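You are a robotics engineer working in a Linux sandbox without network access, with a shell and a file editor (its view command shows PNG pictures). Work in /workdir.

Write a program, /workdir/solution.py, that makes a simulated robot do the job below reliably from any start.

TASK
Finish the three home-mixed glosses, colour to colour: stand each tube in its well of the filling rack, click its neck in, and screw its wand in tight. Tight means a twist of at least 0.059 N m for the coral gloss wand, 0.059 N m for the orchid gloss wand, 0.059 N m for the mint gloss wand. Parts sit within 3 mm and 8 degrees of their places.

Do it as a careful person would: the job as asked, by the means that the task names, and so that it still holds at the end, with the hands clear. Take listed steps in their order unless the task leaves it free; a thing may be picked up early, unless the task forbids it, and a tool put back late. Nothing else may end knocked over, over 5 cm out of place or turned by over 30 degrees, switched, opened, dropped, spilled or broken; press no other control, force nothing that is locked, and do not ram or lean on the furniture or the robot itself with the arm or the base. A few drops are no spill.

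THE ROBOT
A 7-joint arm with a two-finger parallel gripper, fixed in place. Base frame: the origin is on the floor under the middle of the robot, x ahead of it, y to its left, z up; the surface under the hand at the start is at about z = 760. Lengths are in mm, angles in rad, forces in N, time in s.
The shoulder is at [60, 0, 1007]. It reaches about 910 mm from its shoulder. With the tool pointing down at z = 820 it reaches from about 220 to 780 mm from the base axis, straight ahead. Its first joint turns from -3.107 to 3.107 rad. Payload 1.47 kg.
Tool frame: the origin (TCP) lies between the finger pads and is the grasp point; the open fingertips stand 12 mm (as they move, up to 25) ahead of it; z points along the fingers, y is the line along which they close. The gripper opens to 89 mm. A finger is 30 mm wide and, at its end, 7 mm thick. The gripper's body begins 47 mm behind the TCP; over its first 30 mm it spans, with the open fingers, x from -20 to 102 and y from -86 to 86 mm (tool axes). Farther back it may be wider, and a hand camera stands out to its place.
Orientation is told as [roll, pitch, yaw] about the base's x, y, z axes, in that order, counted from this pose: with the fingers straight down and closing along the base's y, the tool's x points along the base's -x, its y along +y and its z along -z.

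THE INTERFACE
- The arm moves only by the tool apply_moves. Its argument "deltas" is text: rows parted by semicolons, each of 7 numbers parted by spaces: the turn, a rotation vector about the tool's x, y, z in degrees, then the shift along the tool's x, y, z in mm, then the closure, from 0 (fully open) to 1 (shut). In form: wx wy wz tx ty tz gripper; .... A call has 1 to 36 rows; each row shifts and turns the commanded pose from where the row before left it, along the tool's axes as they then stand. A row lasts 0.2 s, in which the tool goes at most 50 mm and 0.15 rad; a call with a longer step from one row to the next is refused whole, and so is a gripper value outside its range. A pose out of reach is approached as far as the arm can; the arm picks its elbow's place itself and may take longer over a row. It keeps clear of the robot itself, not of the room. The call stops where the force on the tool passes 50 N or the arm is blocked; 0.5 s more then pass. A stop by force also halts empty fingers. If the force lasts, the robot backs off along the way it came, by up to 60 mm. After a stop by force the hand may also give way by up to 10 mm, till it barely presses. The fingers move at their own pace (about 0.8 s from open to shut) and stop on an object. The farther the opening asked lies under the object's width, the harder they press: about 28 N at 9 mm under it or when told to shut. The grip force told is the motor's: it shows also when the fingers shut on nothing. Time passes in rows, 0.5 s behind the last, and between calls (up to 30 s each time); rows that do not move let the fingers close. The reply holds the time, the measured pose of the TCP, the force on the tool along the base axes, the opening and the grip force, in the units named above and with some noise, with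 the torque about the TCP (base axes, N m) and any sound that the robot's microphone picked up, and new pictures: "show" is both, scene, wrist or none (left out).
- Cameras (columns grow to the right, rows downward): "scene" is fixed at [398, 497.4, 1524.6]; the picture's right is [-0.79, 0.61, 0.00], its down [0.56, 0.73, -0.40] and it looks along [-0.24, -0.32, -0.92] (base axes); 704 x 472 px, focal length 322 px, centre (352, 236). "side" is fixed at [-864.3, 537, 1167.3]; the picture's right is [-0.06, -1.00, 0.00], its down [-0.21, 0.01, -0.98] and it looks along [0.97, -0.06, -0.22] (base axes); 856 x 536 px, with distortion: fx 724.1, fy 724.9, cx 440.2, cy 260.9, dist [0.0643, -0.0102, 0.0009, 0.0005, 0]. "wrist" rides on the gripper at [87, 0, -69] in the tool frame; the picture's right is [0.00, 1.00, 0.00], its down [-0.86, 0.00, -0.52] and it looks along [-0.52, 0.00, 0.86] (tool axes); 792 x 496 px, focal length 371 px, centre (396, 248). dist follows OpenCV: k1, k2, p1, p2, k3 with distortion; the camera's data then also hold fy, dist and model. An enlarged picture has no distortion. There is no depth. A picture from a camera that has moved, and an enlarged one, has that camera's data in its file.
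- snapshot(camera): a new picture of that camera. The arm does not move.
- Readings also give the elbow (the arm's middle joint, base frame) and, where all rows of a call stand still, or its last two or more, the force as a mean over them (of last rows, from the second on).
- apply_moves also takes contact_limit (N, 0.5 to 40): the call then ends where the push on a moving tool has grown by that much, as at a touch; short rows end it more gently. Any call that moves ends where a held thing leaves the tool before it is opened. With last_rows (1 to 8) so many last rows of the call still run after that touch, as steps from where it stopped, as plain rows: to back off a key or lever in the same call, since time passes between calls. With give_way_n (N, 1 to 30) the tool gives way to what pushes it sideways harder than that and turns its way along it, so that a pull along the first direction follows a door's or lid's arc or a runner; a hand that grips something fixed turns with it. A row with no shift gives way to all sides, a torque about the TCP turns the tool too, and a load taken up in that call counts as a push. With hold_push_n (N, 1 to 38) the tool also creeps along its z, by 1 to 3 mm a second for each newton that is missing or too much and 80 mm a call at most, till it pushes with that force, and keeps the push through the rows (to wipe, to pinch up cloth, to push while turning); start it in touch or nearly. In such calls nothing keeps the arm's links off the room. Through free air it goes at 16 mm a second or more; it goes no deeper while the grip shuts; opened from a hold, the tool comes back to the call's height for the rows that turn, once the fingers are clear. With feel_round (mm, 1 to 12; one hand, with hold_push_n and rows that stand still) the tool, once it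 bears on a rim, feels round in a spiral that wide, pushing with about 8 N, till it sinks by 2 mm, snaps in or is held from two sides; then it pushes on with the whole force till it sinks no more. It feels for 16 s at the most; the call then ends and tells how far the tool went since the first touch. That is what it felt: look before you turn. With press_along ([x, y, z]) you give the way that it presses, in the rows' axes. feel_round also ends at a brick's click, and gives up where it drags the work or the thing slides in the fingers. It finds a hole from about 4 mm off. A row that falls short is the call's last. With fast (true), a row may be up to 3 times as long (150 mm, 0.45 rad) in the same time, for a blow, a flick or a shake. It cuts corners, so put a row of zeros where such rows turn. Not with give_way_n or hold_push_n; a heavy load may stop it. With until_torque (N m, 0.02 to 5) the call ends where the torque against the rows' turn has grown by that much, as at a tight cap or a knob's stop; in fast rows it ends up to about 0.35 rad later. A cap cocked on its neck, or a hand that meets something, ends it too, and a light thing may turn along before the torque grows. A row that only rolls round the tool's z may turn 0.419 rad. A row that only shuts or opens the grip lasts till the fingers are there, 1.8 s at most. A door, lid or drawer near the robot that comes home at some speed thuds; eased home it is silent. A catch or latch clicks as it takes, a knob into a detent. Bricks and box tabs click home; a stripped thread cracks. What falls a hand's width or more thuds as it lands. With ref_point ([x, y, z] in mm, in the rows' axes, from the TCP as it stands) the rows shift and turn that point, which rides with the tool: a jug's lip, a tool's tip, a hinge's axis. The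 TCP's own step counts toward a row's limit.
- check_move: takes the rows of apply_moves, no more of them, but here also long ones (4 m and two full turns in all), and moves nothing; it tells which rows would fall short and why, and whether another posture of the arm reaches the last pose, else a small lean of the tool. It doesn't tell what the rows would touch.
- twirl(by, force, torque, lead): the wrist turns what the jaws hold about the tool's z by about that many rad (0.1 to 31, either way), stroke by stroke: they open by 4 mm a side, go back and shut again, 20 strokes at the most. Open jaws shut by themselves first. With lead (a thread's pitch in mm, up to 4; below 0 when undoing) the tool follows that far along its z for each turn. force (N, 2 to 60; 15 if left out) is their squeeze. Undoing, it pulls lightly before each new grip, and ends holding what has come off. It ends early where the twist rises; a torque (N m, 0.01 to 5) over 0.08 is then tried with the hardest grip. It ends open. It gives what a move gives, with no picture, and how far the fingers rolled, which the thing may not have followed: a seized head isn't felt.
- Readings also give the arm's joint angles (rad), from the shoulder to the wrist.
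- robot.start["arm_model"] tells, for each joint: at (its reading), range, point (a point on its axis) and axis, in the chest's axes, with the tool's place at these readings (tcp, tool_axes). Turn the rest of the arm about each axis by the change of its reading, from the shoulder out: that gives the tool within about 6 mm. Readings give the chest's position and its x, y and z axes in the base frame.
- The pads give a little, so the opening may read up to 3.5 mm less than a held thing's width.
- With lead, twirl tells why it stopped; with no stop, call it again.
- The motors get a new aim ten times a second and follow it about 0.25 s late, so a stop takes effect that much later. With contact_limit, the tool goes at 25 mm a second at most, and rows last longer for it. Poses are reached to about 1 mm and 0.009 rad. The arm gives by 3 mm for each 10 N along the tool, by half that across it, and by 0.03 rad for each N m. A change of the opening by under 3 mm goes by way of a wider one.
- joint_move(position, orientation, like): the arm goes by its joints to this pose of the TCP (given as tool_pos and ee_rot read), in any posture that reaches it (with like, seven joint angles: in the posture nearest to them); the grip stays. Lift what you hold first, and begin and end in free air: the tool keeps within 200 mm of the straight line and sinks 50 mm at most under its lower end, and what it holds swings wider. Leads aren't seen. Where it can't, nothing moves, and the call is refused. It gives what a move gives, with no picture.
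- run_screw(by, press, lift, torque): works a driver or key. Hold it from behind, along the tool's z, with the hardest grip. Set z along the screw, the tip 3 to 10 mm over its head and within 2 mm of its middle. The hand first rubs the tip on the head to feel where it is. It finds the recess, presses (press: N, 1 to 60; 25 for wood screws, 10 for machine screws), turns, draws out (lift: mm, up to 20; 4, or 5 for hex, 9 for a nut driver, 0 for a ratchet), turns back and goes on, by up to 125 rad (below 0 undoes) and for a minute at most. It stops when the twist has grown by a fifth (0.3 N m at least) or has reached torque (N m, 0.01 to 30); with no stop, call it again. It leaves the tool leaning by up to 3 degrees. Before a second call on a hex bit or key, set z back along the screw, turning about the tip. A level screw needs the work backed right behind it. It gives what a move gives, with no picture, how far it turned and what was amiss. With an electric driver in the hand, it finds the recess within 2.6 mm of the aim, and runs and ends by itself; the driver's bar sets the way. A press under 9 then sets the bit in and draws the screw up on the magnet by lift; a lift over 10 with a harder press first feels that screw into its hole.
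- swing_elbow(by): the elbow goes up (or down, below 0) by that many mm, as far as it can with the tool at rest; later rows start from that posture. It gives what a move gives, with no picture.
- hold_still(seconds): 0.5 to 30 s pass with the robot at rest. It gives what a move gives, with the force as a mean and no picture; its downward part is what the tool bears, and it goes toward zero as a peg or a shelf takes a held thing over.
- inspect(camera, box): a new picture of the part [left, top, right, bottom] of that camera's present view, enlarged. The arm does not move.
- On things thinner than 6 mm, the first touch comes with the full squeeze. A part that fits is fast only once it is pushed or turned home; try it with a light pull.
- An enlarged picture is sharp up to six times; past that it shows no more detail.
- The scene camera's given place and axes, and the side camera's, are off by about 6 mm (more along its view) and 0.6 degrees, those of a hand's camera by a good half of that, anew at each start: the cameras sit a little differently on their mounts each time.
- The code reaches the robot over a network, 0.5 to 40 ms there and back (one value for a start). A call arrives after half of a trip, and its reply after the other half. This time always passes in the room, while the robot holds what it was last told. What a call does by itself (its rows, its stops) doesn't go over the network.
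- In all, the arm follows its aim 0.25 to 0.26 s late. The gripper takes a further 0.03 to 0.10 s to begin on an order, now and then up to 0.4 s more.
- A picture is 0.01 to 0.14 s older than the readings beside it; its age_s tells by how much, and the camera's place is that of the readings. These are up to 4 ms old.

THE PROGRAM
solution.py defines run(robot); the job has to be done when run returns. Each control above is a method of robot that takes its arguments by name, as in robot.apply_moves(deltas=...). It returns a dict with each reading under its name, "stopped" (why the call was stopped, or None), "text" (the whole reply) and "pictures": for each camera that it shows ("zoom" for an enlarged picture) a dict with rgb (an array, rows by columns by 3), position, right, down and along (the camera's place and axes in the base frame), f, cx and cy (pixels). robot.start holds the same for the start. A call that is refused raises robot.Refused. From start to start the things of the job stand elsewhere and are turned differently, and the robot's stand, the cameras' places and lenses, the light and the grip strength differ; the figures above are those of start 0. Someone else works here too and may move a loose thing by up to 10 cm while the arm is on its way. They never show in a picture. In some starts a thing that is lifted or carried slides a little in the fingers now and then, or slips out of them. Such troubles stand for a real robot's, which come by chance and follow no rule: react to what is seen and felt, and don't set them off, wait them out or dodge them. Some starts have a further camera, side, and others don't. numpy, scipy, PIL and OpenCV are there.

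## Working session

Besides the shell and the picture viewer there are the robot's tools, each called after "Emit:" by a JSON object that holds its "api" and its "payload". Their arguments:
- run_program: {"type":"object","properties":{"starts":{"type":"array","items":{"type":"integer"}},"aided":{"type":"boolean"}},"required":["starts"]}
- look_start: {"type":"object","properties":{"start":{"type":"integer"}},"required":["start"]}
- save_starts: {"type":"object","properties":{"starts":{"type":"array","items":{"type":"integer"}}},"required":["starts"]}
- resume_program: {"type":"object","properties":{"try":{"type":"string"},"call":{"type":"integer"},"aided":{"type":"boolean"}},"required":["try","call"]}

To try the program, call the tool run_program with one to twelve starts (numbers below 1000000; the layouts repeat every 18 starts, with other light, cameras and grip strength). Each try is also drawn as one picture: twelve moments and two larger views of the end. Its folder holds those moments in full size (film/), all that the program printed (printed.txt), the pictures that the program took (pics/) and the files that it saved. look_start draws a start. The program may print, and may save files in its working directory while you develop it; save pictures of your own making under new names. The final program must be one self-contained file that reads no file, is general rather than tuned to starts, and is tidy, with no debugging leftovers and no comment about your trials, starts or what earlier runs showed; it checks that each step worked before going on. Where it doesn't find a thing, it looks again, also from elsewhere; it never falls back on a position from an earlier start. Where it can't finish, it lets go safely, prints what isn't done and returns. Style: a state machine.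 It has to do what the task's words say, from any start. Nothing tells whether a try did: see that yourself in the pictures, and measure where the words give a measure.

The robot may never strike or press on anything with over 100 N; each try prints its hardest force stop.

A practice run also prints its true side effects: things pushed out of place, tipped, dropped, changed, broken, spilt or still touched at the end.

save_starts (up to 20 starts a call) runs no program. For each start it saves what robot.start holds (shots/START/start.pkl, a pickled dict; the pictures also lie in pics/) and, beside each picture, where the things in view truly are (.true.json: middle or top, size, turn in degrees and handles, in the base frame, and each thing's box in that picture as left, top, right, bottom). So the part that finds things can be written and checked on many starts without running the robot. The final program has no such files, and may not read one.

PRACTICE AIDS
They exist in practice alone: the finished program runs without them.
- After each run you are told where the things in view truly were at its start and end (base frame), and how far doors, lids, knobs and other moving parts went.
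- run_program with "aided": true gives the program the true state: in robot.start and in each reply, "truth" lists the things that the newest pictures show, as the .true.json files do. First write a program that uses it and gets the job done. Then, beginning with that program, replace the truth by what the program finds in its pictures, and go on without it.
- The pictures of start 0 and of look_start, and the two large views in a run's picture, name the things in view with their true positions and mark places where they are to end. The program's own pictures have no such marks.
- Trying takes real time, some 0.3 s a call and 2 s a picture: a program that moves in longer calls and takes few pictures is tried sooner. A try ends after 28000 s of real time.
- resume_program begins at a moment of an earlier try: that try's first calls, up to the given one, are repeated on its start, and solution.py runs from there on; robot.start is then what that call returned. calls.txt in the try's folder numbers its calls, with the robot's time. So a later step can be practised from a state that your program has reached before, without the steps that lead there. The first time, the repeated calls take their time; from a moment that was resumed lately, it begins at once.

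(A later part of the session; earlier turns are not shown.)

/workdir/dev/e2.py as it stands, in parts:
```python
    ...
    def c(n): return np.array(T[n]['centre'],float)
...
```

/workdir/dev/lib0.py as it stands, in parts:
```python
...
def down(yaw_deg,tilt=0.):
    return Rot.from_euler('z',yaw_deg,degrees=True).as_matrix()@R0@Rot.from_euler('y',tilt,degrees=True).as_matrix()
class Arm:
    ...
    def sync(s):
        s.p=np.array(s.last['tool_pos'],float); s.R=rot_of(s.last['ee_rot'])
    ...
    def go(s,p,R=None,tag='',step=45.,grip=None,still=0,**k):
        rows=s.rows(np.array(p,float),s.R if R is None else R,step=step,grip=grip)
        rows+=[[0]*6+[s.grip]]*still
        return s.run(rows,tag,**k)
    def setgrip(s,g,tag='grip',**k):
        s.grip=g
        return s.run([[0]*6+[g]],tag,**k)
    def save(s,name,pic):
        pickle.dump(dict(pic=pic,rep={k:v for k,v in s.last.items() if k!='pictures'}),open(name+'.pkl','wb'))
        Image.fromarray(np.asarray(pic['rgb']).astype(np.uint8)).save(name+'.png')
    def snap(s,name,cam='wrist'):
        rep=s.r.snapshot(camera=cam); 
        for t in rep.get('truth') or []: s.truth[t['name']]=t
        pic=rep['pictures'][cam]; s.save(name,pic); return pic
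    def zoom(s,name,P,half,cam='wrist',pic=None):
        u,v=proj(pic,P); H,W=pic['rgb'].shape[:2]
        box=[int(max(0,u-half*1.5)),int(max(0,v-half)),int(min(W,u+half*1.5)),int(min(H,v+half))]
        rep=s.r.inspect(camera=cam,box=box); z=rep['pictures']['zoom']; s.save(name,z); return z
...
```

View /workdir/m.png

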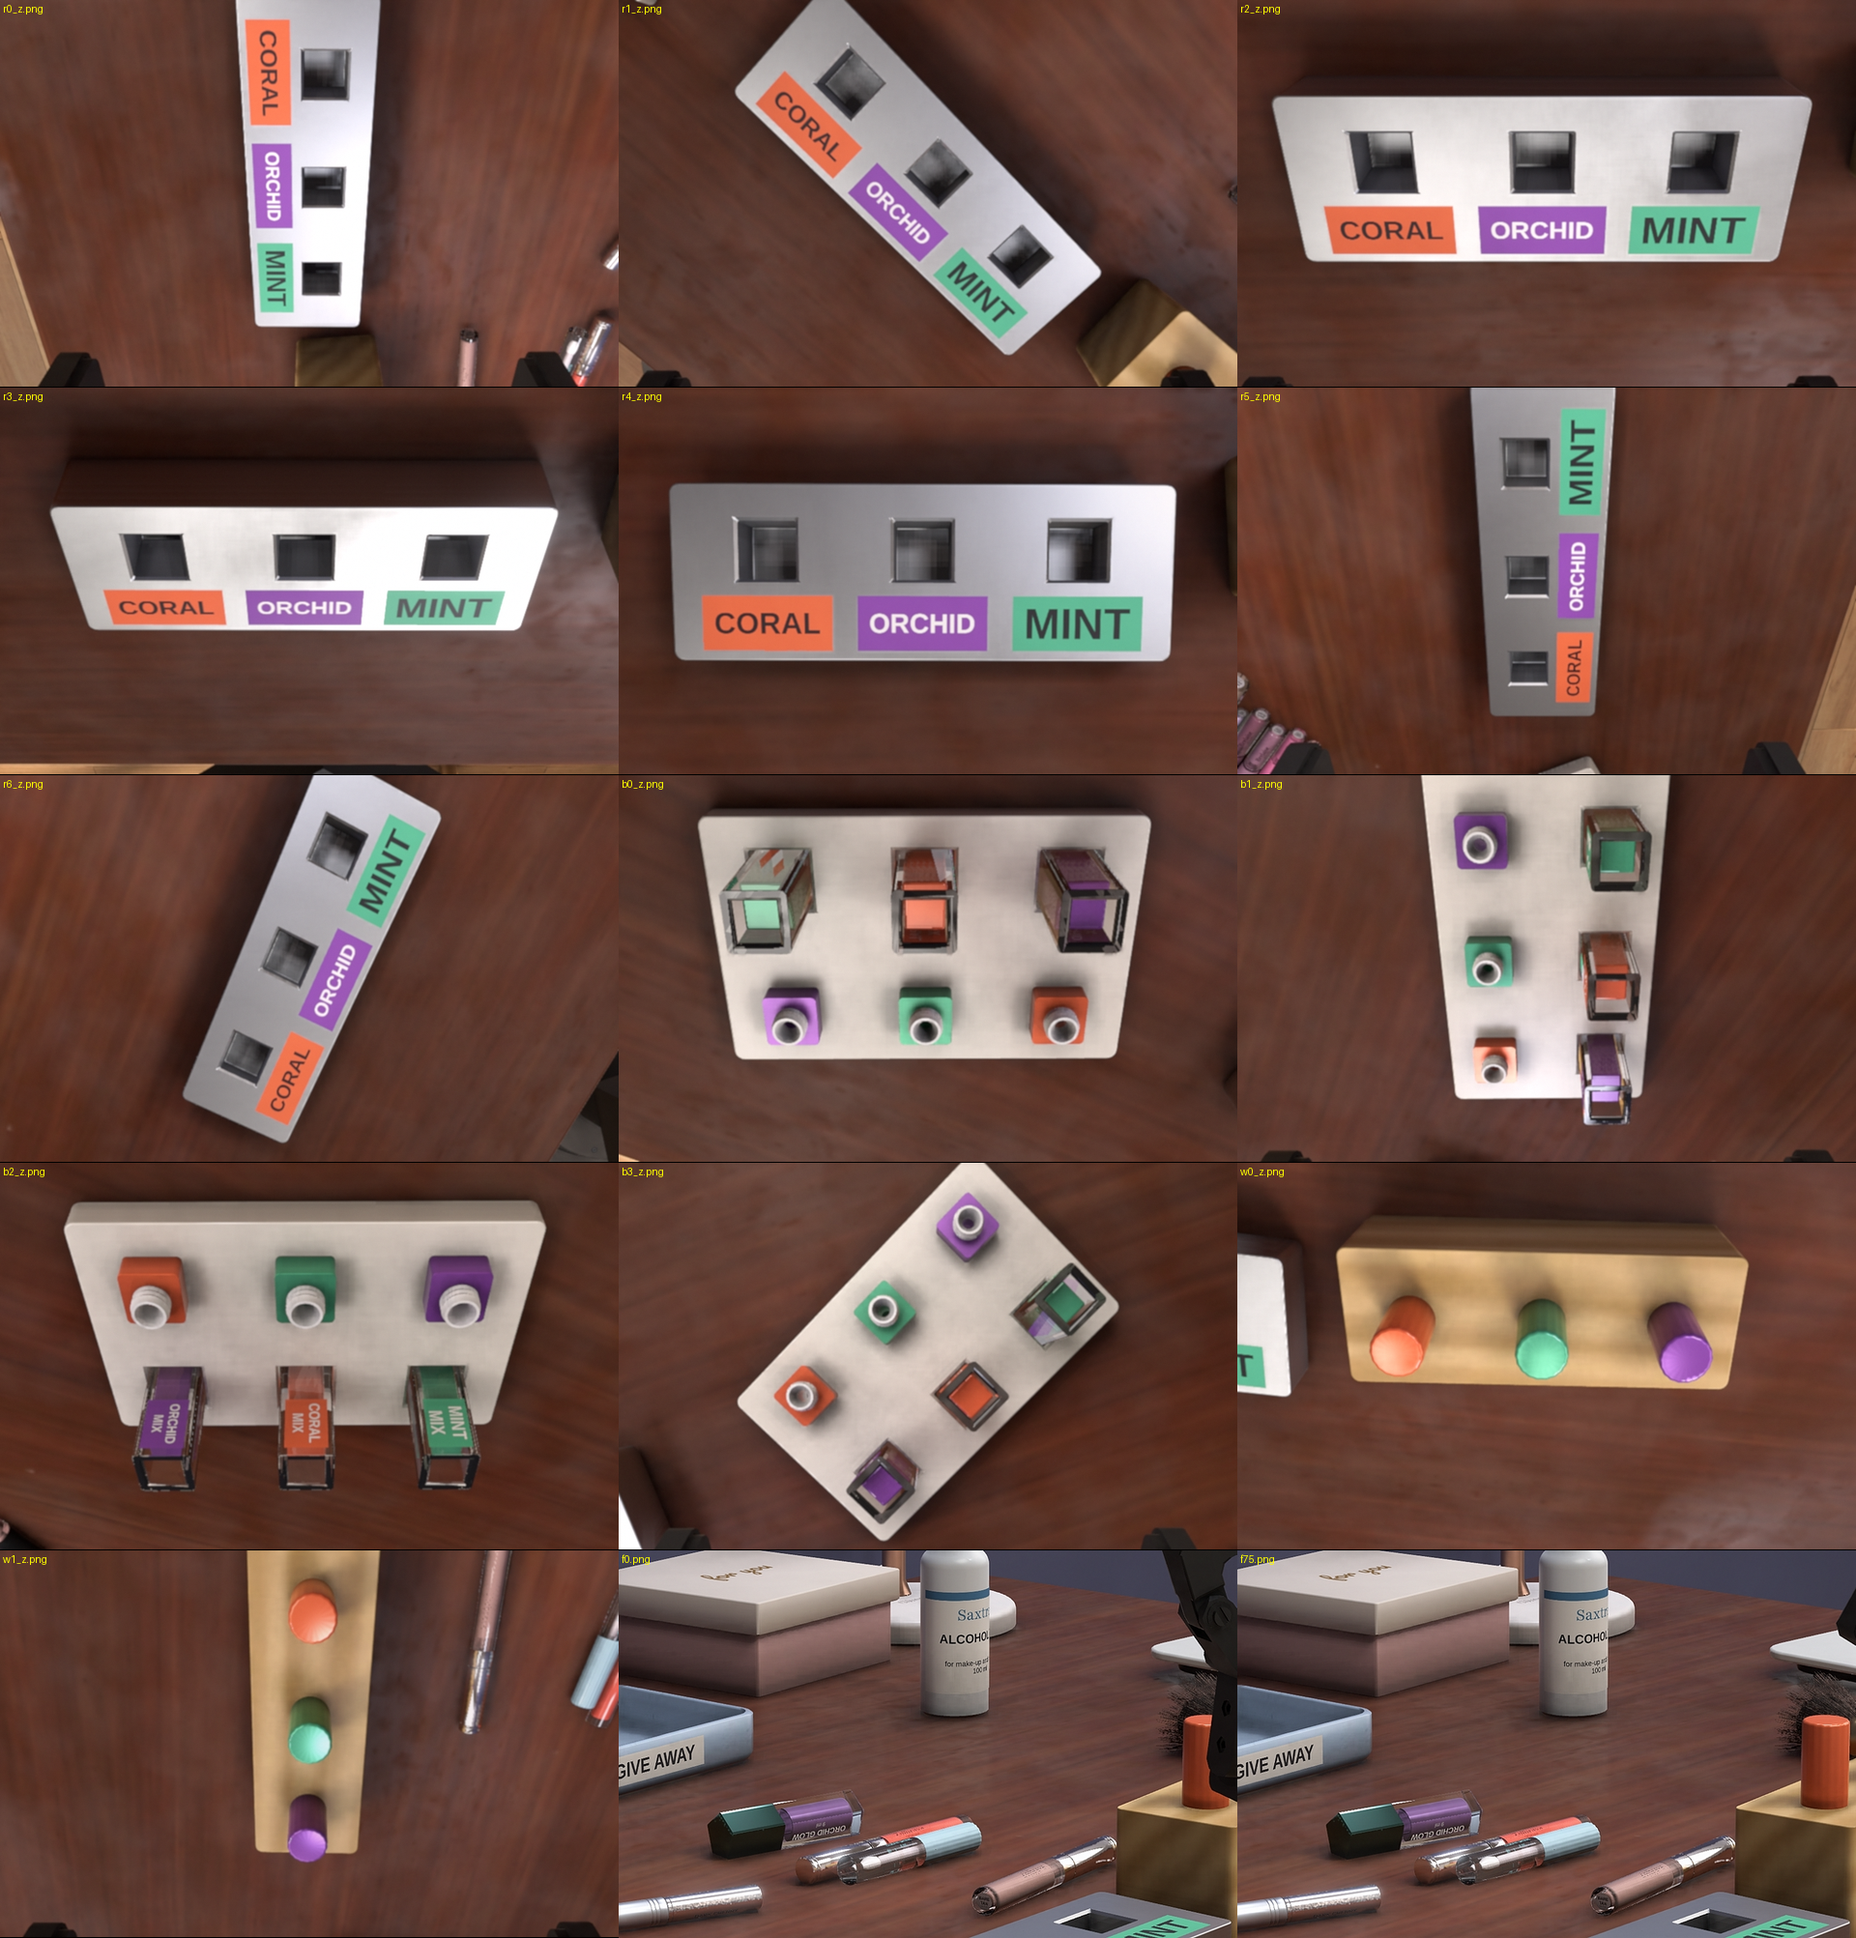

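```bash
cd /workdir; cat > dev/t1.py <<'E'
import pickle,numpy as np,cv2
from scipy.spatial.transform import Rotation as Rot
R0=np.diag([-1.,1.,-1.])
for s in range(18):
    st=pickle.load(open(f'shots/{s}/start.pkl','rb')); c=st['pictures']['wrist']
    R=Rot.from_euler('xyz',st['ee_rot']).as_matrix()@R0
    g=cv2.cvtColor(c['rgb'],cv2.COLOR_RGB2GRAY)
    print(s,np.round(R.T@(c['position']-np.array(st['tool_pos'])),1),np.round(R.T@c['along'],4),np.round(R.T@c['right'],4),c['f'],c['cx'],c['cy'],c['rgb'].dtype)
d=pickle.load(open('runs/003_start0/r4_z.pkl','rb'));c=d['pic']
u=np.array([1,-1,0])/2**.5; v=np.array([1,1,0])/2**.5
a,b=np.meshgrid(np.arange(-110,110,.2),np.arange(45,-45,-.2))
P=np.array([322,393,794.])+a[...,None]*u+b[...,None]*v
D=P-c['position'];z=D@c['along']
im=cv2.remap(c['rgb'],(c['cx']-.5+c['f']*(D@c['right'])/z).astype('f4'),(c['cy']-.5+c['f']*(D@c['down'])/z).astype('f4'),cv2.INTER_LINEAR).astype(float)
def edges(p,x):
    g=np.linalg.norm(np.gradient(cv2.GaussianBlur(p[None],(0,0),1.2)[0],axis=0),axis=1)
    return [round(float(x[i]),1) for i in range(1,len(g)-1) if g[i]>g[i-1] and g[i]>=g[i+1] and g[i]>3]
print(edges(im[225+145:225+150].mean(0),a[0])); print(edges(im[225-45:225-35].mean(0),a[0]));print(edges(im[:,550-115:550-110].mean(1),b[:,0]));print(edges(im[:,550-25:550+25].mean(1),b[:,0]))
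E
python3 dev/t1.py
```

```text
0 [ 85.9   0.9 -69.3] [-0.5175  0.0028  0.8557] [ 0.0027  1.     -0.0016] 370.7 396.0 248.0 uint8
1 [ 88.   -0.7 -69.4] [-0.5172 -0.0011  0.8558] [0.     1.     0.0012] 370.7 396.0 248.0 uint8
2 [ 85.1   0.2 -69.4] [-0.5172  0.      0.8558] [-8.e-04  1.e+00 -5.e-04] 370.7 396.0 248.0 uint8
3 [ 85.6   0.1 -69.5] [-0.5166  0.0023  0.8562] [ 0.0021  1.     -0.0014] 370.7 396.0 248.0 uint8
4 [ 88.1   0.4 -69.6] [-5.167e-01  1.000e-04  8.562e-01] [-4.e-04  1.e+00 -3.e-04] 370.7 396.0 248.0 uint8
5 [ 85.7  -0.7 -69.4] [-5.173e-01  2.000e-04  8.558e-01] [-8.e-04  1.e+00 -6.e-04] 370.7 396.0 248.0 uint8
6 [ 88.    0.  -69.5] [-0.5174 -0.0012  0.8558] [2.0e-04 1.0e+00 1.5e-03] 370.7 396.0 248.0 uint8
7 [ 86.5   1.  -69.6] [-5.164e-01 -2.000e-04  8.563e-01] [0.e+00 1.e+00 2.e-04] 370.7 396.0 248.0 uint8
8 [ 86.6   0.6 -69.5] [-5.171e-01  1.000e-04  8.559e-01] [1.e-03 1.e+00 5.e-04] 370.7 396.0 248.0 uint8
9 [ 86.3   1.  -69.1] [-0.5158  0.      0.8567] [-8.e-04  1.e+00 -4.e-04] 370.7 396.0 248.0 uint8
10 [ 85.7  -0.  -69.4] [-0.5174  0.0014  0.8558] [-5.0e-04  1.0e+00 -1.9e-03] 370.7 396.0 248.0 uint8
11 [ 86.5  -1.3 -69.2] [-0.5166  0.0011  0.8562] [ 4.e-04  1.e+00 -1.e-03] 370.7 396.0 248.0 uint8
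12 [ 87.5  -1.  -69.5] [-5.171e-01  3.000e-04  8.560e-01] [1.8e-03 1.0e+00 7.0e-04] 370.7 396.0 248.0 uint8
13 [ 85.6   0.3 -69.2] [-5.175e-01 -2.000e-04  8.557e-01] [-1.1e-03  1.0e+00 -4.0e-04] 370.7 396.0 248.0 uint8
14 [ 87.    1.1 -69.5] [-0.5177  0.0013  0.8556] [ 1.4e-03  1.0e+00 -6.0e-04] 370.7 396.0 248.0 uint8
15 [ 85.7  -1.4 -69.5] [-5.163e-01  6.000e-04  8.564e-01] [2.3e-03 1.0e+00 7.0e-04] 370.7 396.0 248.0 uint8
16 [ 87.6  -1.1 -69.6] [-5.167e-01  4.000e-04  8.562e-01] [-7.e-04  1.e+00 -8.e-04] 370.7 396.0 248.0 uint8
17 [ 84.9  -0.4 -69.3] [-0.517  -0.0011  0.856 ] [0.     1.     0.0013] 370.7 396.0 248.0 uint8
[-99.4, 94.0]
[-100.2, -76.0, -74.2, -68.8, -67.8, -56.8, -50.8, -15.0, -13.8, -12.8, -12.0, -4.0, -3.0, 0.6, 3.0, 8.6, 10.0, 45.8, 46.6, 51.8, 53.2, 55.4, 56.6, 59.4, 69.2, 70.6, 95.0]
[37.2, -5.6, -13.8, -18.6, -27.0, -28.0, -30.0, -31.0]
[37.2, 24.6, 23.2, 21.8, 20.6, 19.8, 5.8, -0.2, -5.6, -12.6, -14.2, -15.4, -16.8, -18.4, -20.0, -27.0, -29.8, -30.8]
```

```bash
cd /workdir; cat > dev/t2.py <<'E'
import pickle,numpy as np,cv2,glob
from scipy.spatial.transform import Rotation as Rot
R0=np.diag([-1.,1.,-1.])
for f in sorted(glob.glob('runs/003_start0/[rbw]?.pkl')):
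    d=pickle.load(open(f,'rb')); c=d['pic']; st=d['rep']
    R=Rot.from_euler('xyz',st['ee_rot']).as_matrix()@R0
    c2=pickle.load(open(f.replace('.pkl','_z.pkl'),'rb'))['pic']
    print(f[-6:],np.round(R.T@(c['position']-np.array(st['tool_pos'])),1),np.round(R.T@c['along'],4),np.round(R.T@c['right'],4),np.round(c2['position']-c['position'],1),np.round(c['position']-np.array(st['tool_pos'])-R@[86.6,0,-69.4],1))
E
python3 dev/t2.py
```

```text
b0.pkl [ 87.9   0.1 -69.5] [-0.5168  0.002   0.8562] [ 2.900e-03  9.999e-01 -5.000e-04] [ 0.1 -0.2  0. ] [0.6 1.2 0.1]
b1.pkl [ 86.3   1.  -69.4] [-0.5169  0.0023  0.8561] [ 0.0014  1.     -0.0017] [ 0.   0.  -0.1] [0.6 0.8 0. ]
b2.pkl [ 85.7  -0.1 -69.1] [-0.519   0.0024  0.8547] [ 0.0022  1.     -0.0014] [0.  0.  0.1] [ 0.4  0.8 -0. ]
b3.pkl [ 86.    0.7 -70. ] [-0.5176  0.0011  0.8556] [ 1.6e-03  1.0e+00 -3.0e-04] [-0.1 -0.1  0. ] [0.4 1.  0.3]
r0.pkl [ 87.3   0.7 -69.4] [-0.5166  0.003   0.8562] [ 0.0025  1.     -0.002 ] [-0.2  0.   0.1] [0.  0.9 0. ]
r1.pkl [ 87.9   0.7 -69.1] [-5.162e-01  8.000e-04  8.564e-01] [2.4e-03 1.0e+00 4.0e-04] [0.  0.1 0. ] [0.7 1.3 0. ]
r2.pkl [ 87.5  -0.3 -69.5] [-5.163e-01 -6.000e-04  8.564e-01] [0.0014 1.     0.0015] [-0.1 -0.1  0. ] [0.5 0.9 0.1]
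r3.pkl [ 87.7  -0.  -69.9] [-5.159e-01 -1.000e-04  8.566e-01] [9.e-04 1.e+00 7.e-04] [-0.1  0.  -0.1] [0.8 0.9 0.1]
r4.pkl [ 87.8  -0.4 -69. ] [-0.5153  0.      0.857 ] [1.000e-03 9.999e-01 6.000e-04] [ 0.1  0.1 -0.1] [0.6 1.2 0.1]
r5.pkl [ 86.3  -1.2 -69.5] [-5.169e-01  3.000e-04  8.561e-01] [1.5e-03 1.0e+00 6.0e-04] [0.  0.1 0. ] [0.7 1.  0.1]
r6.pkl [ 87.2  -0.9 -69.4] [-0.5173 -0.0009  0.8559] [0.001  1.     0.0015] [ 0.1  0.  -0.1] [0.9 0.7 0.1]
w0.pkl [ 88.   -0.4 -69.2] [-5.161e-01  1.000e-04  8.565e-01] [0.0024 0.9999 0.0012] [-0.3  0.3  0.1] [ 0.6  1.3 -0.2]
w1.pkl [ 86.8   0.9 -69.2] [-0.516   0.0029  0.8566] [ 0.0023  1.     -0.0021] [ 0.1  0.1 -0.1] [ 0.3  0.8 -0.2]
w2.pkl [ 87.7   0.  -70.1] [-0.516   0.0012  0.8565] [ 1.6e-03  1.0e+00 -6.0e-04] [-0.2 -0.2 -0.2] [0.4 1.2 0.2]
```

```bash
cd /workdir; cat > dev/t3.py <<'E'
import pickle,numpy as np,cv2,glob,sys
from scipy.spatial.transform import Rotation as Rot
from scipy.optimize import least_squares
R0=np.diag([-1.,1.,-1.])
D=[pickle.load(open(f,'rb')) for f in sorted(glob.glob('runs/003_start0/r?_z.pkl'))]
allv=[pickle.load(open(f,'rb')) for f in sorted(glob.glob('runs/003_start0/[rbw]?.pkl'))]
def axes(c):
    A=np.array([c['right'],c['down'],c['along']]).T; u,s,v=np.linalg.svd(A); return u@v
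def res(x):
    o=[]
    for d in allv:
        c=d['pic'];st=d['rep']; R=Rot.from_euler('xyz',st['ee_rot']+x[3:6]).as_matrix()@R0
        o+=list(c['position']-(st['tool_pos']+x[:3]+R@x[6:9])); o+=list(200*Rot.from_matrix(axes(c).T@R@Rot.from_rotvec(x[9:12]).as_matrix()@np.array([[0,1,0],[-.856,0,-.517],[-.517,0,.856]]).T).as_rotvec())
    return o
r=least_squares(res,np.zeros(12)); print(np.round(r.x,4),np.std(r.fun))
def cam(c,dx):
    A=axes(c); return c['position']+A@dx[:3],A@Rot.from_rotvec(dx[3:6]).as_matrix()
def proj(c,dx,P):
    p,A=cam(c,dx); q=(P-p)@A; return q[...,:2]/q[...,2:]*c['f']*(1+dx[6])+[c['cx']-.5,c['cy']-.5]
def back(c,dx,uv,z):
    p,A=cam(c,dx); d=np.c_[(uv-[c['cx']-.5,c['cy']-.5])/c['f']/(1+dx[6]),np.ones(len(uv))]@A.T
    return p+d*((z-p[2])/d[:,2])[:,None]
def frame(x):
    return np.array(x[:3]),Rot.from_euler('z',x[3]).as_matrix()
def rect(cx,cy,w,h,m=2,n=12):
    P=[];N=[]
    for s in(-1,1):
        for t in np.linspace(-w/2+m,w/2-m,n): P.append([cx+t,cy+s*h/2,0]);N.append([0,s,0])
        for t in np.linspace(-h/2+m,h/2-m,n): P.append([cx+s*w/2,cy+t,0]);N.append([s,0,0])
    return np.array(P),np.array(N,float)
def trace(c,dx,ch,P,N,reach):
    s=np.arange(-reach,reach+.01,.1); uv=proj(c,dx,P[:,None]+s[None,:,None]*N[:,None]).astype('f4')
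    pr=cv2.remap(ch,uv[...,0],uv[...,1],cv2.INTER_CUBIC,borderValue=np.nan)
    g=-np.gradient(cv2.GaussianBlur(pr,(21,1),3,sigmaY=0.01),axis=1); ok=np.isfinite(g).all(1); g=np.nan_to_num(g)
    i=np.clip(g.argmax(1),1,len(s)-2); k=np.arange(len(P)); a,b,cc=g[k,i-1],g[k,i],g[k,i+1]
    t=s[i]+.1*np.clip((a-cc)/(2*(a-2*b+cc)-1e-9),-1,1)
    return proj(c,dx,P+t[:,None]*N),ok
def chroma(rgb):
    f=rgb.astype('f4'); return f.max(2)-f.min(2)
dx=np.zeros(7); x=np.array([322,393,794,-np.pi/4]); 
LAB=[rect(cx,-20,50,22) for cx in(-60,0,60)]; P=np.vstack([l[0] for l in LAB]);N=np.vstack([l[1] for l in LAB])
PO,NO=rect(0,0,200,70,5,20); W=[rect(cx,8,25,25) for cx in (-60,0,60)];PW=np.vstack([l[0] for l in W]);NW=np.vstack([l[1] for l in W])
per=[x.copy() for d in D]; obs=[None]*len(D)
for k,d in enumerate(D):
    c=d['pic']
    for reach in(9,5,3,1.5):
        o,A=frame(per[k]); uv,ok=trace(c,dx,chroma(c['rgb']),o+P@A.T,N@A.T,reach)
        def rs(y):
            o,A=frame(y); return (((back(c,dx,uv[ok],y[2])-o)@A-P[ok])*N[ok]).sum(1)
        r=least_squares(rs,per[k],loss='soft_l1',f_scale=.2); per[k]=r.x
    obs[k]=(uv,ok); print(np.round(per[k],2),np.median(abs(r.fun)))
for usef,sel in ((1,range(7)),(0,range(7)),(0,[0,2,5]),(0,[0,2,4]),(0,[0,3,4]),(0,[0,1,2]),(0,[1,3,5]),(0,[0,3,4,5])):
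    def rs(y):
        o,A=frame(y[:4]); dd=np.r_[y[4:10],y[10]*usef]
        return np.concatenate([(((back(D[k]['pic'],dd,obs[k][0][obs[k][1]],y[2])-o)@A-P[obs[k][1]])*N[obs[k][1]]).sum(1)-y[11] for k in sel]+[[(y[2]-794)*.02]])
    r=least_squares(rs,np.r_[x,dx,0],loss='soft_l1',f_scale=.1,x_scale='jac'); y=r.x; print(list(sel),np.round(y[:3],2),np.round(np.degrees(y[3]),2),np.round(y[4:7],2),np.round(np.degrees(y[7:10]),3),np.round(y[10:],4),np.median(abs(r.fun)).round(3))
    if usef==0 and len(sel)==7: best=y
dd=np.r_[best[4:10],0]; o,A=frame(best[:4]); np.save('dev/cal0.npy',dd)
for d in D:
    c=d['pic']; g=c['rgb'].astype('f4')[...,2]
    for nm,PP,NN,ch in(('lab',P,N,chroma(c['rgb'])),('out',PO,NO,g),('well',PW,NW,-g)):
        uv,ok=trace(c,dd,ch,o+PP@A.T,NN@A.T,2.5); Q=(back(c,dd,uv,o[2])-o)@A; e=((Q-PP)*NN).sum(1)
        print(nm,[round(float(np.median(e[ok&(NN@n>.5)])),2) if (ok&(NN@n>.5)).any() else None for n in([1,0,0],[-1,0,0],[0,1,0],[0,-1,0])],end=' ')
    print()
E
python3 dev/t3.py
```

```text
[ 5.41100e-01  9.40900e-01  2.34800e-01 -2.41000e-02 -1.00000e-03
  1.10000e-03  8.66970e+01 -1.62670e+00 -6.92891e+01 -2.43000e-02
  1.50000e-03 -7.00000e-04] 0.17453947439109943
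[ 3.1856e+02  3.9566e+02  7.9643e+02 -7.8000e-01] 0.2823717796323253
[ 3.2084e+02  3.9755e+02  7.9735e+02 -7.8000e-01] 0.32870200112268577
[ 3.2346e+02  3.9763e+02  7.9486e+02 -7.8000e-01] 0.3527202492520658
[ 3.2446e+02  3.9867e+02  7.9486e+02 -7.8000e-01] 0.36672082119463223
[ 3.2292e+02  3.9746e+02  7.9739e+02 -7.8000e-01] 0.3138091902305078
[ 3.2668e+02  3.9309e+02  7.9701e+02 -7.9000e-01] 0.28780176251666667
[ 3.2551e+02  3.9625e+02  8.0158e+02 -7.8000e-01] 0.3243580916362916
[0, 1, 2, 3, 4, 5, 6] [322.55 394.54 793.79] -44.77 [0.03 3.46 5.6 ] [ 0.329  0.349 -0.059] [-0.004  -0.2593] 0.246
[0, 1, 2, 3, 4, 5, 6] [322.54 394.54 793.79] -44.77 [0.03 3.61 4.42] [ 0.357  0.347 -0.06 ] [ 0.     -0.2558] 0.24
[0, 2, 5] [322.36 394.62 742.93] -43.97 [ -1.52 -22.14  47.44] [ 0.458  0.807 -0.747] [ 0.     -0.2637] 0.172
[0, 2, 4] [322.04 394.36 795.01] -44.86 [-0.24  4.91  3.19] [0.486 0.343 0.039] [ 0.     -0.3467] 0.236
[0, 3, 4] [322.7  394.46 794.12] -44.74 [1.27 0.77 5.1 ] [-0.209  0.146 -0.135] [-4.602  -0.3816] 0.21
[0, 1, 2] [322.   394.01 796.01] -46.39 [2.17 5.63 2.54] [ 0.47  -0.418  1.448] [ 6.0927 -0.3701] 0.195
[1, 3, 5] [322.79 394.53 794.38] -45.73 [ 4.52 -2.98  4.57] [-0.929 -0.612  0.565] [-0.     -0.2939] 0.209
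[0, 3, 4, 5] [322.64 394.51 793.85] -44.69 [1.6  1.97 5.24] [ 0.049  0.095 -0.243] [ 0.     -0.3197] 0.184
lab [-0.14, -0.05, -0.76, -0.34] out [-0.45, None, -1.95, -0.24] well [-0.48, -0.19, -0.43, -0.28] 
lab [-0.03, 0.05, -0.29, -0.73] out [0.09, 0.31, -1.74, -0.77] well [-0.36, -0.21, 0.09, -0.57] 
lab [-0.21, -0.24, -1.02, -0.27] out [0.61, -0.8, -2.15, -0.63] well [-0.32, -0.28, -0.78, 0.16] 
lab [0.31, -0.35, -0.42, -0.89] out [-1.84, 0.6, -1.88, -1.36] well [0.0, -0.62, -0.29, -0.66] 
lab [-0.02, 0.15, -0.39, -0.52] out [-0.99, -0.77, -1.97, -0.61] well [-0.27, -1.34, -1.41, -0.32] 
lab [0.34, 0.1, -0.26, -0.42] out [None, -0.33, -1.74, -0.5] well [-0.08, -2.01, -1.35, -0.44] 
lab [-0.05, 0.69, -0.35, -0.32] out [-2.09, -1.95, -1.33, -0.24] well [-0.52, -0.6, -0.64, -0.55] 
```

```bash
cd /workdir; sed -i 's/rect(cx,-20,50,22)/rect(cx,-20,50,21)/; s/for reach in(9,5,3,1.5)/for reach in(9,5,3,2,1.5,1.5)/; s/^for usef,sel in .*/for usef,sel in ((1,range(7)),(0,range(7)),(0,[0,2,4]),(0,[0,3,4]),(0,[1,3,5]),(0,[0,3,4,5])):/; s/dd=np.r_\[y\[4:10\],y\[10\]\*usef\]/dd=np.r_[y[4:10],y[10]*usef]/; s/+\[\[(y\[2\]-794)\*.02\]\]/+[[(y[2]-794)*.02,y[10]]]/' dev/t3.py; cat >> dev/t3.py <<'E'
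for k,d in enumerate(D):
    uv,ok=obs[k]; e=(((back(d['pic'],dd,uv,o[2])-o)@A-P)*N).sum(1); e[~ok]=np.nan
    print(np.round(np.median(e.reshape(3,2,2,12),axis=3).ravel(),2), np.nanmedian(np.std(e.reshape(12,12),axis=1)).round(2))
im=D[4]['pic']['rgb'].copy(); im=cv2.resize(im,None,fx=2,fy=2)
for u in obs[4][0]: cv2.circle(im,(int(u[0]*2+1),int(u[1]*2+1)),2,(0,0,255),-1)
cv2.imwrite('m.png',im[220:720,100:900,::-1])
E
python3 dev/t3.py
```

```text
[ 5.41100e-01  9.40900e-01  2.34800e-01 -2.41000e-02 -1.00000e-03
  1.10000e-03  8.66970e+01 -1.62670e+00 -6.92891e+01 -2.43000e-02
  1.50000e-03 -7.00000e-04] 0.17453947439109943
[ 3.1851e+02  3.9572e+02  7.9665e+02 -7.9000e-01] 0.06908907877823012
[ 3.2084e+02  3.9761e+02  7.9764e+02 -7.8000e-01] 0.03790874322154458
[ 3.2351e+02  3.9771e+02  7.9503e+02 -7.8000e-01] 0.06842532123127221
[ 3.2455e+02  3.9880e+02  7.9502e+02 -7.8000e-01] 0.08541057658297291
[ 3.2293e+02  3.9749e+02  7.9781e+02 -7.8000e-01] 0.08137445118946918
[ 3.2679e+02  3.9301e+02  7.9733e+02 -7.9000e-01] 0.09539974401188722
[ 3.2553e+02  3.9626e+02  8.0198e+02 -7.8000e-01] 0.04190978480803764
[0, 1, 2, 3, 4, 5, 6] [322.52 394.5  793.84] -44.79 [0.36 3.04 5.26] [ 0.22   0.289 -0.048] [-0.0049  0.0735] 0.142
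[0, 1, 2, 3, 4, 5, 6] [322.51 394.5  793.82] -44.77 [0.22 3.36 3.89] [ 0.281  0.316 -0.062] [0.     0.0725] 0.143
[0, 2, 4] [322.27 394.37 794.64] -44.78 [-0.24  3.63  2.7 ] [ 0.254  0.392 -0.041] [ 0.     -0.0017] 0.087
[0, 3, 4] [322.67 394.3  794.1 ] -45.12 [2.13 1.41 4.22] [-0.129 -0.072  0.17 ] [ 0.     -0.0105] 0.081
[1, 3, 5] [322.67 394.56 794.14] -45.09 [ 2.23 -0.29  3.99] [-0.421 -0.119  0.138] [0.     0.0427] 0.067
[0, 3, 4, 5] [322.59 394.44 793.97] -44.79 [1.54 1.91 4.11] [-0.007  0.081 -0.109] [0.     0.0452] 0.094
lab [-0.04, -0.09, -0.21, 0.14] out [-2.15, None, -1.89, -0.26] well [-0.41, -0.22, -0.3, -0.32] 
lab [0.07, -0.01, 0.22, -0.2] out [-1.12, -0.35, -1.68, -0.73] well [-0.24, -0.3, 0.15, -0.59] 
lab [-0.12, -0.23, -0.46, 0.22] out [-0.05, -0.11, -2.13, -0.62] well [-0.25, -0.31, -0.65, 0.08] 
lab [0.31, -0.36, 0.05, -0.29] out [-1.67, 0.59, -1.82, -1.25] well [0.05, -0.75, -0.24, -0.65] 
lab [0.01, 0.15, 0.12, 0.02] out [-0.82, -1.29, -1.94, -0.57] well [-0.24, -1.34, -1.36, -0.33] 
lab [0.24, 0.2, 0.24, 0.09] out [None, -1.47, -1.66, -0.47] well [-0.12, -1.99, -1.27, -0.46] 
lab [-0.17, 0.86, 0.17, 0.19] out [-2.11, -1.81, -1.29, -0.23] well [-0.66, -0.38, -0.59, -0.57] 
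[ 0.28  0.19 -0.1   0.07  0.14 -0.1  -0.21 -0.03  0.13 -0.2  -0.24 -0.14] 0.03
[-0.1   0.35  0.21 -0.01 -0.21 -0.01  0.19  0.06 -0.21 -0.06  0.23  0.1 ] 0.03
[ 0.26 -0.3  -0.46  0.18  0.19 -0.24 -0.53 -0.12  0.22  0.08 -0.41 -0.32] 0.02
[-0.21 -0.06 -0.01  0.26 -0.34 -0.36 -0.05  0.37 -0.33 -0.39  0.13  0.35] 0.04
[ 0.08  0.31  0.18  0.05  0.03  0.15  0.12  0.03  0.    0.08  0.   -0.02] 0.03
[0.15 0.19 0.36 0.24 0.05 0.32 0.22 0.11 0.09 0.1  0.15 0.43] 0.04
[ 0.19  1.66  0.27 -0.82  0.17  0.86  0.14 -0.19  0.2   0.1   0.1   0.71] 0.04
```

View /workdir/m.png

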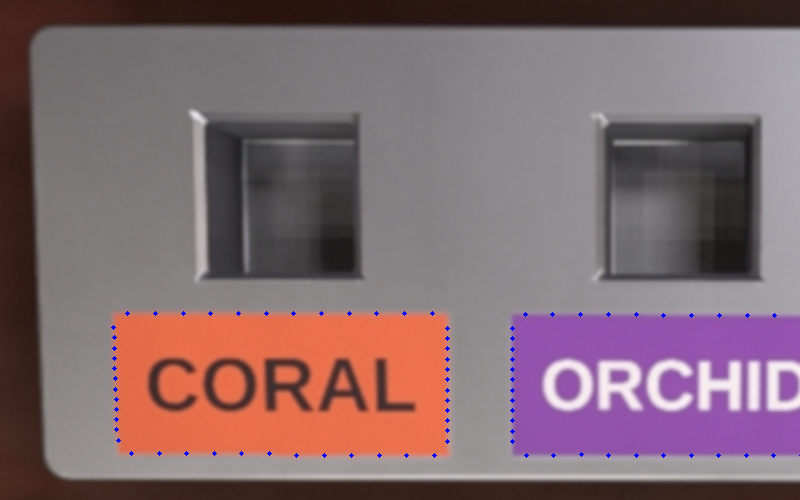

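```bash
cd /workdir; sed -n '1,/^per=/p' dev/t3.py | sed '/^def res(x)/,/^r=least_squares(res/d' > dev/t4.py; cat >> dev/t4.py <<'E'
for pat in ('r?_z','r?'):
  D=[pickle.load(open(f,'rb')) for f in sorted(glob.glob(f'runs/003_start0/{pat}.pkl'))]
  for k,d in enumerate(D):
    c=d['pic']
    for reach in(9,5,3,2,2):
        o,A=frame(per[k]); uv,ok=trace(c,dx,chroma(c['rgb']),o+P@A.T,N@A.T,reach)
        def rs(y):
            o,A=frame(y); return (((back(c,dx,uv[ok],y[2])-o)@A-P[ok])*N[ok]).sum(1)
        r=least_squares(rs,per[k],loss='soft_l1',f_scale=.2); per[k]=r.x
    obs[k]=(uv,ok); print(np.round(per[k][:3],2),np.degrees(per[k][3]).round(2),np.median(abs(r.fun)).round(3),c['f'],c['cx'],c['cy'],c['position'],c['rgb'].shape)
  for free in ([],[6],[6,7,8],[9],[6,7,8,9]):
    m=np.zeros(10);m[:6]=1;m[free]=1
    def rs(y):
        o,A=frame(y[:4]); dd=y[4:14]*m; out=[]
        for k in range(7):
            c=D[k]['pic']; uv,ok=obs[k]; q=(uv[ok]-[c['cx']-.5,c['cy']-.5])/c['f']; q=q*(1+dd[9]*(q**2).sum(1,keepdims=True))+dd[7:9]
            out.append((((back(c,dd,q*c['f']+[c['cx']-.5,c['cy']-.5],y[2])-o)@A-P[ok])*N[ok]).sum(1)-y[14])
        return np.concatenate(out+[y[4:14]*(1-m)])
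    r=least_squares(rs,np.r_[x,np.zeros(11)],x_scale='jac',method='lm'); y=r.x; print(free,np.round(y[:3],2),np.round(np.degrees(y[3]),2),np.round(y[4:7],2),np.round(np.degrees(y[7:10]),3),np.round(y[10:],4),np.median(abs(r.fun)).round(3),r.fun.std().round(3))
E
python3 dev/t4.py
```

```text
[318.51 395.72 796.65] -45.0 0.07 681.0 400.6 349.0 [ 239.6  476.5 1074.4] (496, 792, 3)
[320.84 397.61 797.64] -44.88 0.038 766.1 400.1 359.6 [ 322.7  434.4 1095.5] (496, 792, 3)
[323.51 397.71 795.03] -44.85 0.067 799.4 394.9 362.3 [ 388.5  460.4 1019. ] (496, 792, 3)
[324.55 398.8  795.02] -44.86 0.084 919.4 398.5 386.9 [ 468.7  538.6 1017.8] (496, 792, 3)
[322.93 397.49 797.81] -44.89 0.081 919.4 393.5 381.9 [ 314.5  385.6 1077. ] (496, 792, 3)
[326.79 393.01 797.33] -45.0 0.101 681.0 391.4 352.7 [ 405.7  311.9 1074. ] (496, 792, 3)
[325.53 396.26 801.98] -44.96 0.041 919.4 391.0 567.9 [ 335.6  389.3 1218.6] (496, 792, 3)
[] [322.49 394.52 793.64] -44.82 [-0.05  3.55  4.26] [ 0.345  0.352 -0.005] [0.     0.     0.     0.     0.0458] 0.18 0.303
[6] [322.48 394.52 793.62] -44.82 [-0.09  3.75  3.29] [ 0.384  0.358 -0.002] [0.0035 0.     0.     0.     0.045 ] 0.182 0.302
[6, 7, 8] [322.49 394.54 793.53] -44.82 [-0.15  4.05  3.83] [-0.308  0.253 -0.004] [-0.0013  0.0021 -0.0133  0.      0.0417] 0.179 0.278
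[9] [322.48 394.51 793.54] -44.85 [-0.15  4.09  3.35] [0.447 0.366 0.024] [ 0.      0.      0.     -0.0267  0.039 ] 0.178 0.272
[6, 7, 8, 9] [322.47 394.51 793.54] -44.85 [-0.17  4.15  3.01] [0.518 0.314 0.021] [ 0.0013  0.001   0.0011 -0.0279  0.0387] 0.177 0.272
[318.57 395.58 795.72] -45.0 0.182 370.7 396.0 248.0 [ 239.8  476.5 1074.3] (496, 792, 3)
[320.75 397.55 797.21] -44.83 0.167 370.7 396.0 248.0 [ 322.7  434.3 1095.5] (496, 792, 3)
[323.5  397.57 794.65] -44.86 0.284 370.7 396.0 248.0 [ 388.6  460.5 1019. ] (496, 792, 3)
[324.46 398.49 794.69] -44.95 0.311 370.7 396.0 248.0 [ 468.8  538.6 1017.9] (496, 792, 3)
[323.   397.5  797.49] -44.95 0.132 370.7 396.0 248.0 [ 314.4  385.5 1077.1] (496, 792, 3)
[326.74 393.04 797.01] -45.0 0.103 370.7 396.0 248.0 [ 405.7  311.8 1074. ] (496, 792, 3)
[325.49 396.32 801.36] -44.94 0.236 370.7 396.0 248.0 [ 335.5  389.3 1218.7] (496, 792, 3)
[] [322.48 394.5  793.69] -44.78 [-0.39  3.81  4.3 ] [ 0.382  0.418 -0.027] [ 0.      0.      0.      0.     -0.0978] 0.253 0.417
[6] [322.47 394.5  793.67] -44.78 [-0.44  4.04  3.2 ] [ 0.426  0.425 -0.024] [ 0.004   0.      0.      0.     -0.0987] 0.256 0.417
[6, 7, 8] [322.47 394.53 793.58] -44.78 [-0.5   4.33  3.83] [-0.272  0.249 -0.032] [-0.0011  0.0033 -0.0134  0.     -0.1019] 0.232 0.399
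[9] [322.47 394.49 793.59] -44.81 [-0.5   4.36  3.38] [0.485 0.431 0.003] [ 0.      0.      0.     -0.027  -0.1047] 0.224 0.395
[6, 7, 8, 9] [322.46 394.5  793.59] -44.81 [-0.52  4.43  3.08] [ 0.491  0.299 -0.009] [ 1.200e-03  2.400e-03 -1.000e-04 -2.590e-02 -1.049e-01] 0.221 0.395
```

```bash
cd /workdir; sed -i 's/rect(cx,-20,50,21) for cx in(-60,0,60)/rect(cx,-20,52,22) for cx in(-62,0,62)/; s/rect(cx,8,25,25) for cx in (-60,0,60)/rect(cx,9,25,25) for cx in (-62,0,62)/' dev/t3.py dev/t4.py; python3 dev/t4.py | grep -v 496; python3 dev/t3.py | tail -20
```

```text
[] [322.18 394.05 794.02] -44.99 [ 0.22  2.3  -5.53] [-0.208  0.289  0.14 ] [ 0.      0.      0.      0.     -0.1305] 0.089 0.157
[6] [322.17 394.04 794.01] -44.99 [ 0.2   2.4  -6.05] [-0.188  0.292  0.142] [ 0.0018  0.      0.      0.     -0.1309] 0.092 0.157
[6, 7, 8] [322.17 394.04 794.02] -44.99 [ 0.21  2.38 -6.08] [-0.149  0.31   0.143] [ 0.0021 -0.0003  0.0008  0.     -0.1307] 0.09 0.157
[9] [322.18 394.05 794.02] -44.98 [ 0.23  2.28 -5.5 ] [-0.211  0.288  0.139] [ 0.      0.      0.      0.0009 -0.1303] 0.088 0.157
[6, 7, 8, 9] [322.17 394.04 794.02] -44.99 [ 0.2   2.38 -6.14] [-0.094  0.313  0.144] [ 0.0022 -0.0004  0.0017 -0.0018 -0.1309] 0.088 0.157
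[] [322.17 394.   794.09] -44.97 [-0.1   2.56 -5.58] [-0.178  0.348  0.128] [ 0.      0.      0.      0.     -0.2813] 0.212 0.324
[6] [322.17 394.   794.09] -44.97 [-0.1   2.58 -5.69] [-0.175  0.349  0.128] [ 0.0004  0.      0.      0.     -0.2814] 0.213 0.324
[6, 7, 8] [322.17 394.01 794.09] -44.97 [-0.11  2.56 -5.6 ] [-0.162  0.268  0.121] [ 1.000e-04  1.500e-03  3.000e-04  0.000e+00 -2.814e-01] 0.212 0.324
[9] [322.17 394.   794.09] -44.97 [-0.1   2.56 -5.59] [-0.178  0.348  0.128] [ 0.000e+00  0.000e+00  0.000e+00 -2.000e-04 -2.814e-01] 0.211 0.324
[6, 7, 8, 9] [322.17 394.01 794.09] -44.97 [-0.11  2.57 -5.63] [-0.132  0.27   0.122] [ 2.000e-04  1.400e-03  8.000e-04 -1.000e-03 -2.815e-01] 0.212 0.324
[0, 1, 2, 3, 4, 5, 6] [322.18 394.04 794.03] -45.03 [ 0.28  2.27 -5.57] [-0.218  0.274  0.175] [-0.0002 -0.1256] 0.084
[0, 1, 2, 3, 4, 5, 6] [322.18 394.04 794.03] -45.03 [ 0.27  2.29 -5.63] [-0.216  0.275  0.175] [ 0.     -0.1255] 0.084
[0, 2, 4] [322.19 394.   794.13] -44.69 [-0.46  2.12 -5.6 ] [-0.253  0.492 -0.115] [ 0.    -0.161] 0.051
[0, 3, 4] [322.2  393.82 794.05] -45.12 [ 2.03  2.71 -5.55] [-0.166 -0.038  0.173] [ 0.     -0.1621] 0.076
[1, 3, 5] [322.17 394.09 794.06] -45.06 [ 2.    1.53 -5.79] [-0.359 -0.062  0.124] [ 0.     -0.1118] 0.067
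[0, 3, 4, 5] [322.12 393.97 793.93] -44.8 [ 1.35  3.05 -5.6 ] [-0.077  0.12  -0.087] [ 0.     -0.1109] 0.089
lab [-0.18, -0.19, -0.41, 0.0] out [-0.03, None, -0.39, 0.16] well [-0.03, 0.23, -0.08, 0.19] 
lab [-0.12, -0.17, -0.04, -0.26] out [-0.17, -0.48, -0.14, -0.2] well [0.13, 0.18, 0.29, 0.0] 
lab [-0.16, -0.2, -0.23, -0.12] out [-0.33, -0.58, -0.29, -0.33] well [0.16, 0.18, 0.26, 0.13] 
lab [0.09, -0.48, -0.12, -0.25] out [-0.23, -0.93, 0.06, -0.64] well [0.35, -0.15, 0.2, -0.18] 
lab [-0.2, 0.02, -0.04, -0.12] out [-0.42, -0.3, -0.32, -0.07] well [0.11, -0.95, -1.13, 0.17] 
lab [-0.09, 0.29, -0.01, -0.01] out [None, -0.06, -0.17, 0.05] well [0.12, -1.71, -1.2, 0.16] 
lab [-0.14, -0.08, -0.09, -0.12] out [-0.18, -0.22, -0.17, 0.03] well [0.08, -1.08, -0.76, 0.07] 
[ 0.08 -0.1  -0.32 -0.15 -0.04 -0.19 -0.43 -0.26 -0.02 -0.33 -0.43 -0.16] 0.03
[-0.23 -0.15 -0.01 -0.09 -0.29 -0.23 -0.06 -0.14 -0.25 -0.15 -0.05 -0.1 ] 0.02
[-0.1  -0.13 -0.22 -0.15 -0.17 -0.27 -0.3  -0.21 -0.12 -0.2  -0.19 -0.14] 0.02
[-0.32 -0.47 -0.13  0.14 -0.34 -0.55 -0.24  0.09 -0.22 -0.42 -0.11  0.01] 0.04
[-0.04  0.15 -0.   -0.14 -0.1   0.02 -0.05 -0.17 -0.16 -0.03 -0.15 -0.27] 0.03
[ 0.18  0.41  0.03 -0.05 -0.03  0.29 -0.08 -0.14 -0.07  0.06 -0.08 -0.  ] 0.05
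[-0.06  0.03 -0.03 -0.07 -0.16 -0.11 -0.11 -0.15 -0.15 -0.12 -0.09 -0.17] 0.04
```

```bash
cd /workdir; cat > dev/e3.py <<'E'
def run(robot):
    a=Arm(robot); T=a.truth
    def c(n): return np.array(T[n]['centre'],float)
    def extra():
        print('    ',[l for l in a.last['text'].split('\n') if l.split(':')[0] not in ('time','tool_pos','ee_rot','ft_force','moment','opening','gripper_force','elbow','chest position','chest axes','joint angles') and 'joints allow' not in l])
    def fix(p,R,tag='fix'):
        a.go(p,R,tag,still=1); a.sync(); a.go(p,R,tag,still=1)
    a.go([230,340,820],down(-45))
    for g in (0.75,0.6,1):
        a.setgrip(g); a.go([230,340,795]); a.go([230,340,770],tag='touch',step=1.5,contact_limit=2); extra()
        a.run([[0]*6+[g]]*3,'still');a.run([[0]*6+[g]]*3,'still')
        a.go([230,340,820])
    a.setgrip(0.58)
    a.go([230,340,900])
    yb=-19-90
    t=c('coral gloss tube')
    fix([t[0],t[1],880],down(yb))
    a.go([t[0],t[1],830],step=10,contact_limit=3); a.setgrip(1); extra()
    a.go([t[0],t[1],900],step=15)
    pic=a.snap('tube_in'); a.zoom('tube_in_z',a.p+[0,0,-35],85,pic=pic)
    u=np.array([1,-1,0])/2**.5; v=np.array([1,1,0])/2**.5
    w=np.array([321.6,393.05,0])-62*u+9*v
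    fix([w[0],w[1],866],down(-135))
    pic=a.snap('tube_over'); a.zoom('tube_over_z',a.p+[0,0,-45],85,pic=pic)
    a.go([w[0],w[1],820],step=2,contact_limit=6,tag='insert'); extra()
    a.run([[0]*6+[1]]*3,'still')
    a.setgrip(0.58); a.go([w[0],w[1],900]); pic=a.snap('tube_set'); a.zoom('tube_set_z',[w[0],w[1],815],60,pic=pic)
    print(T['coral gloss tube'])
E
cat dev/lib0.py dev/e3.py > solution.py
```

```text
(no output)
```

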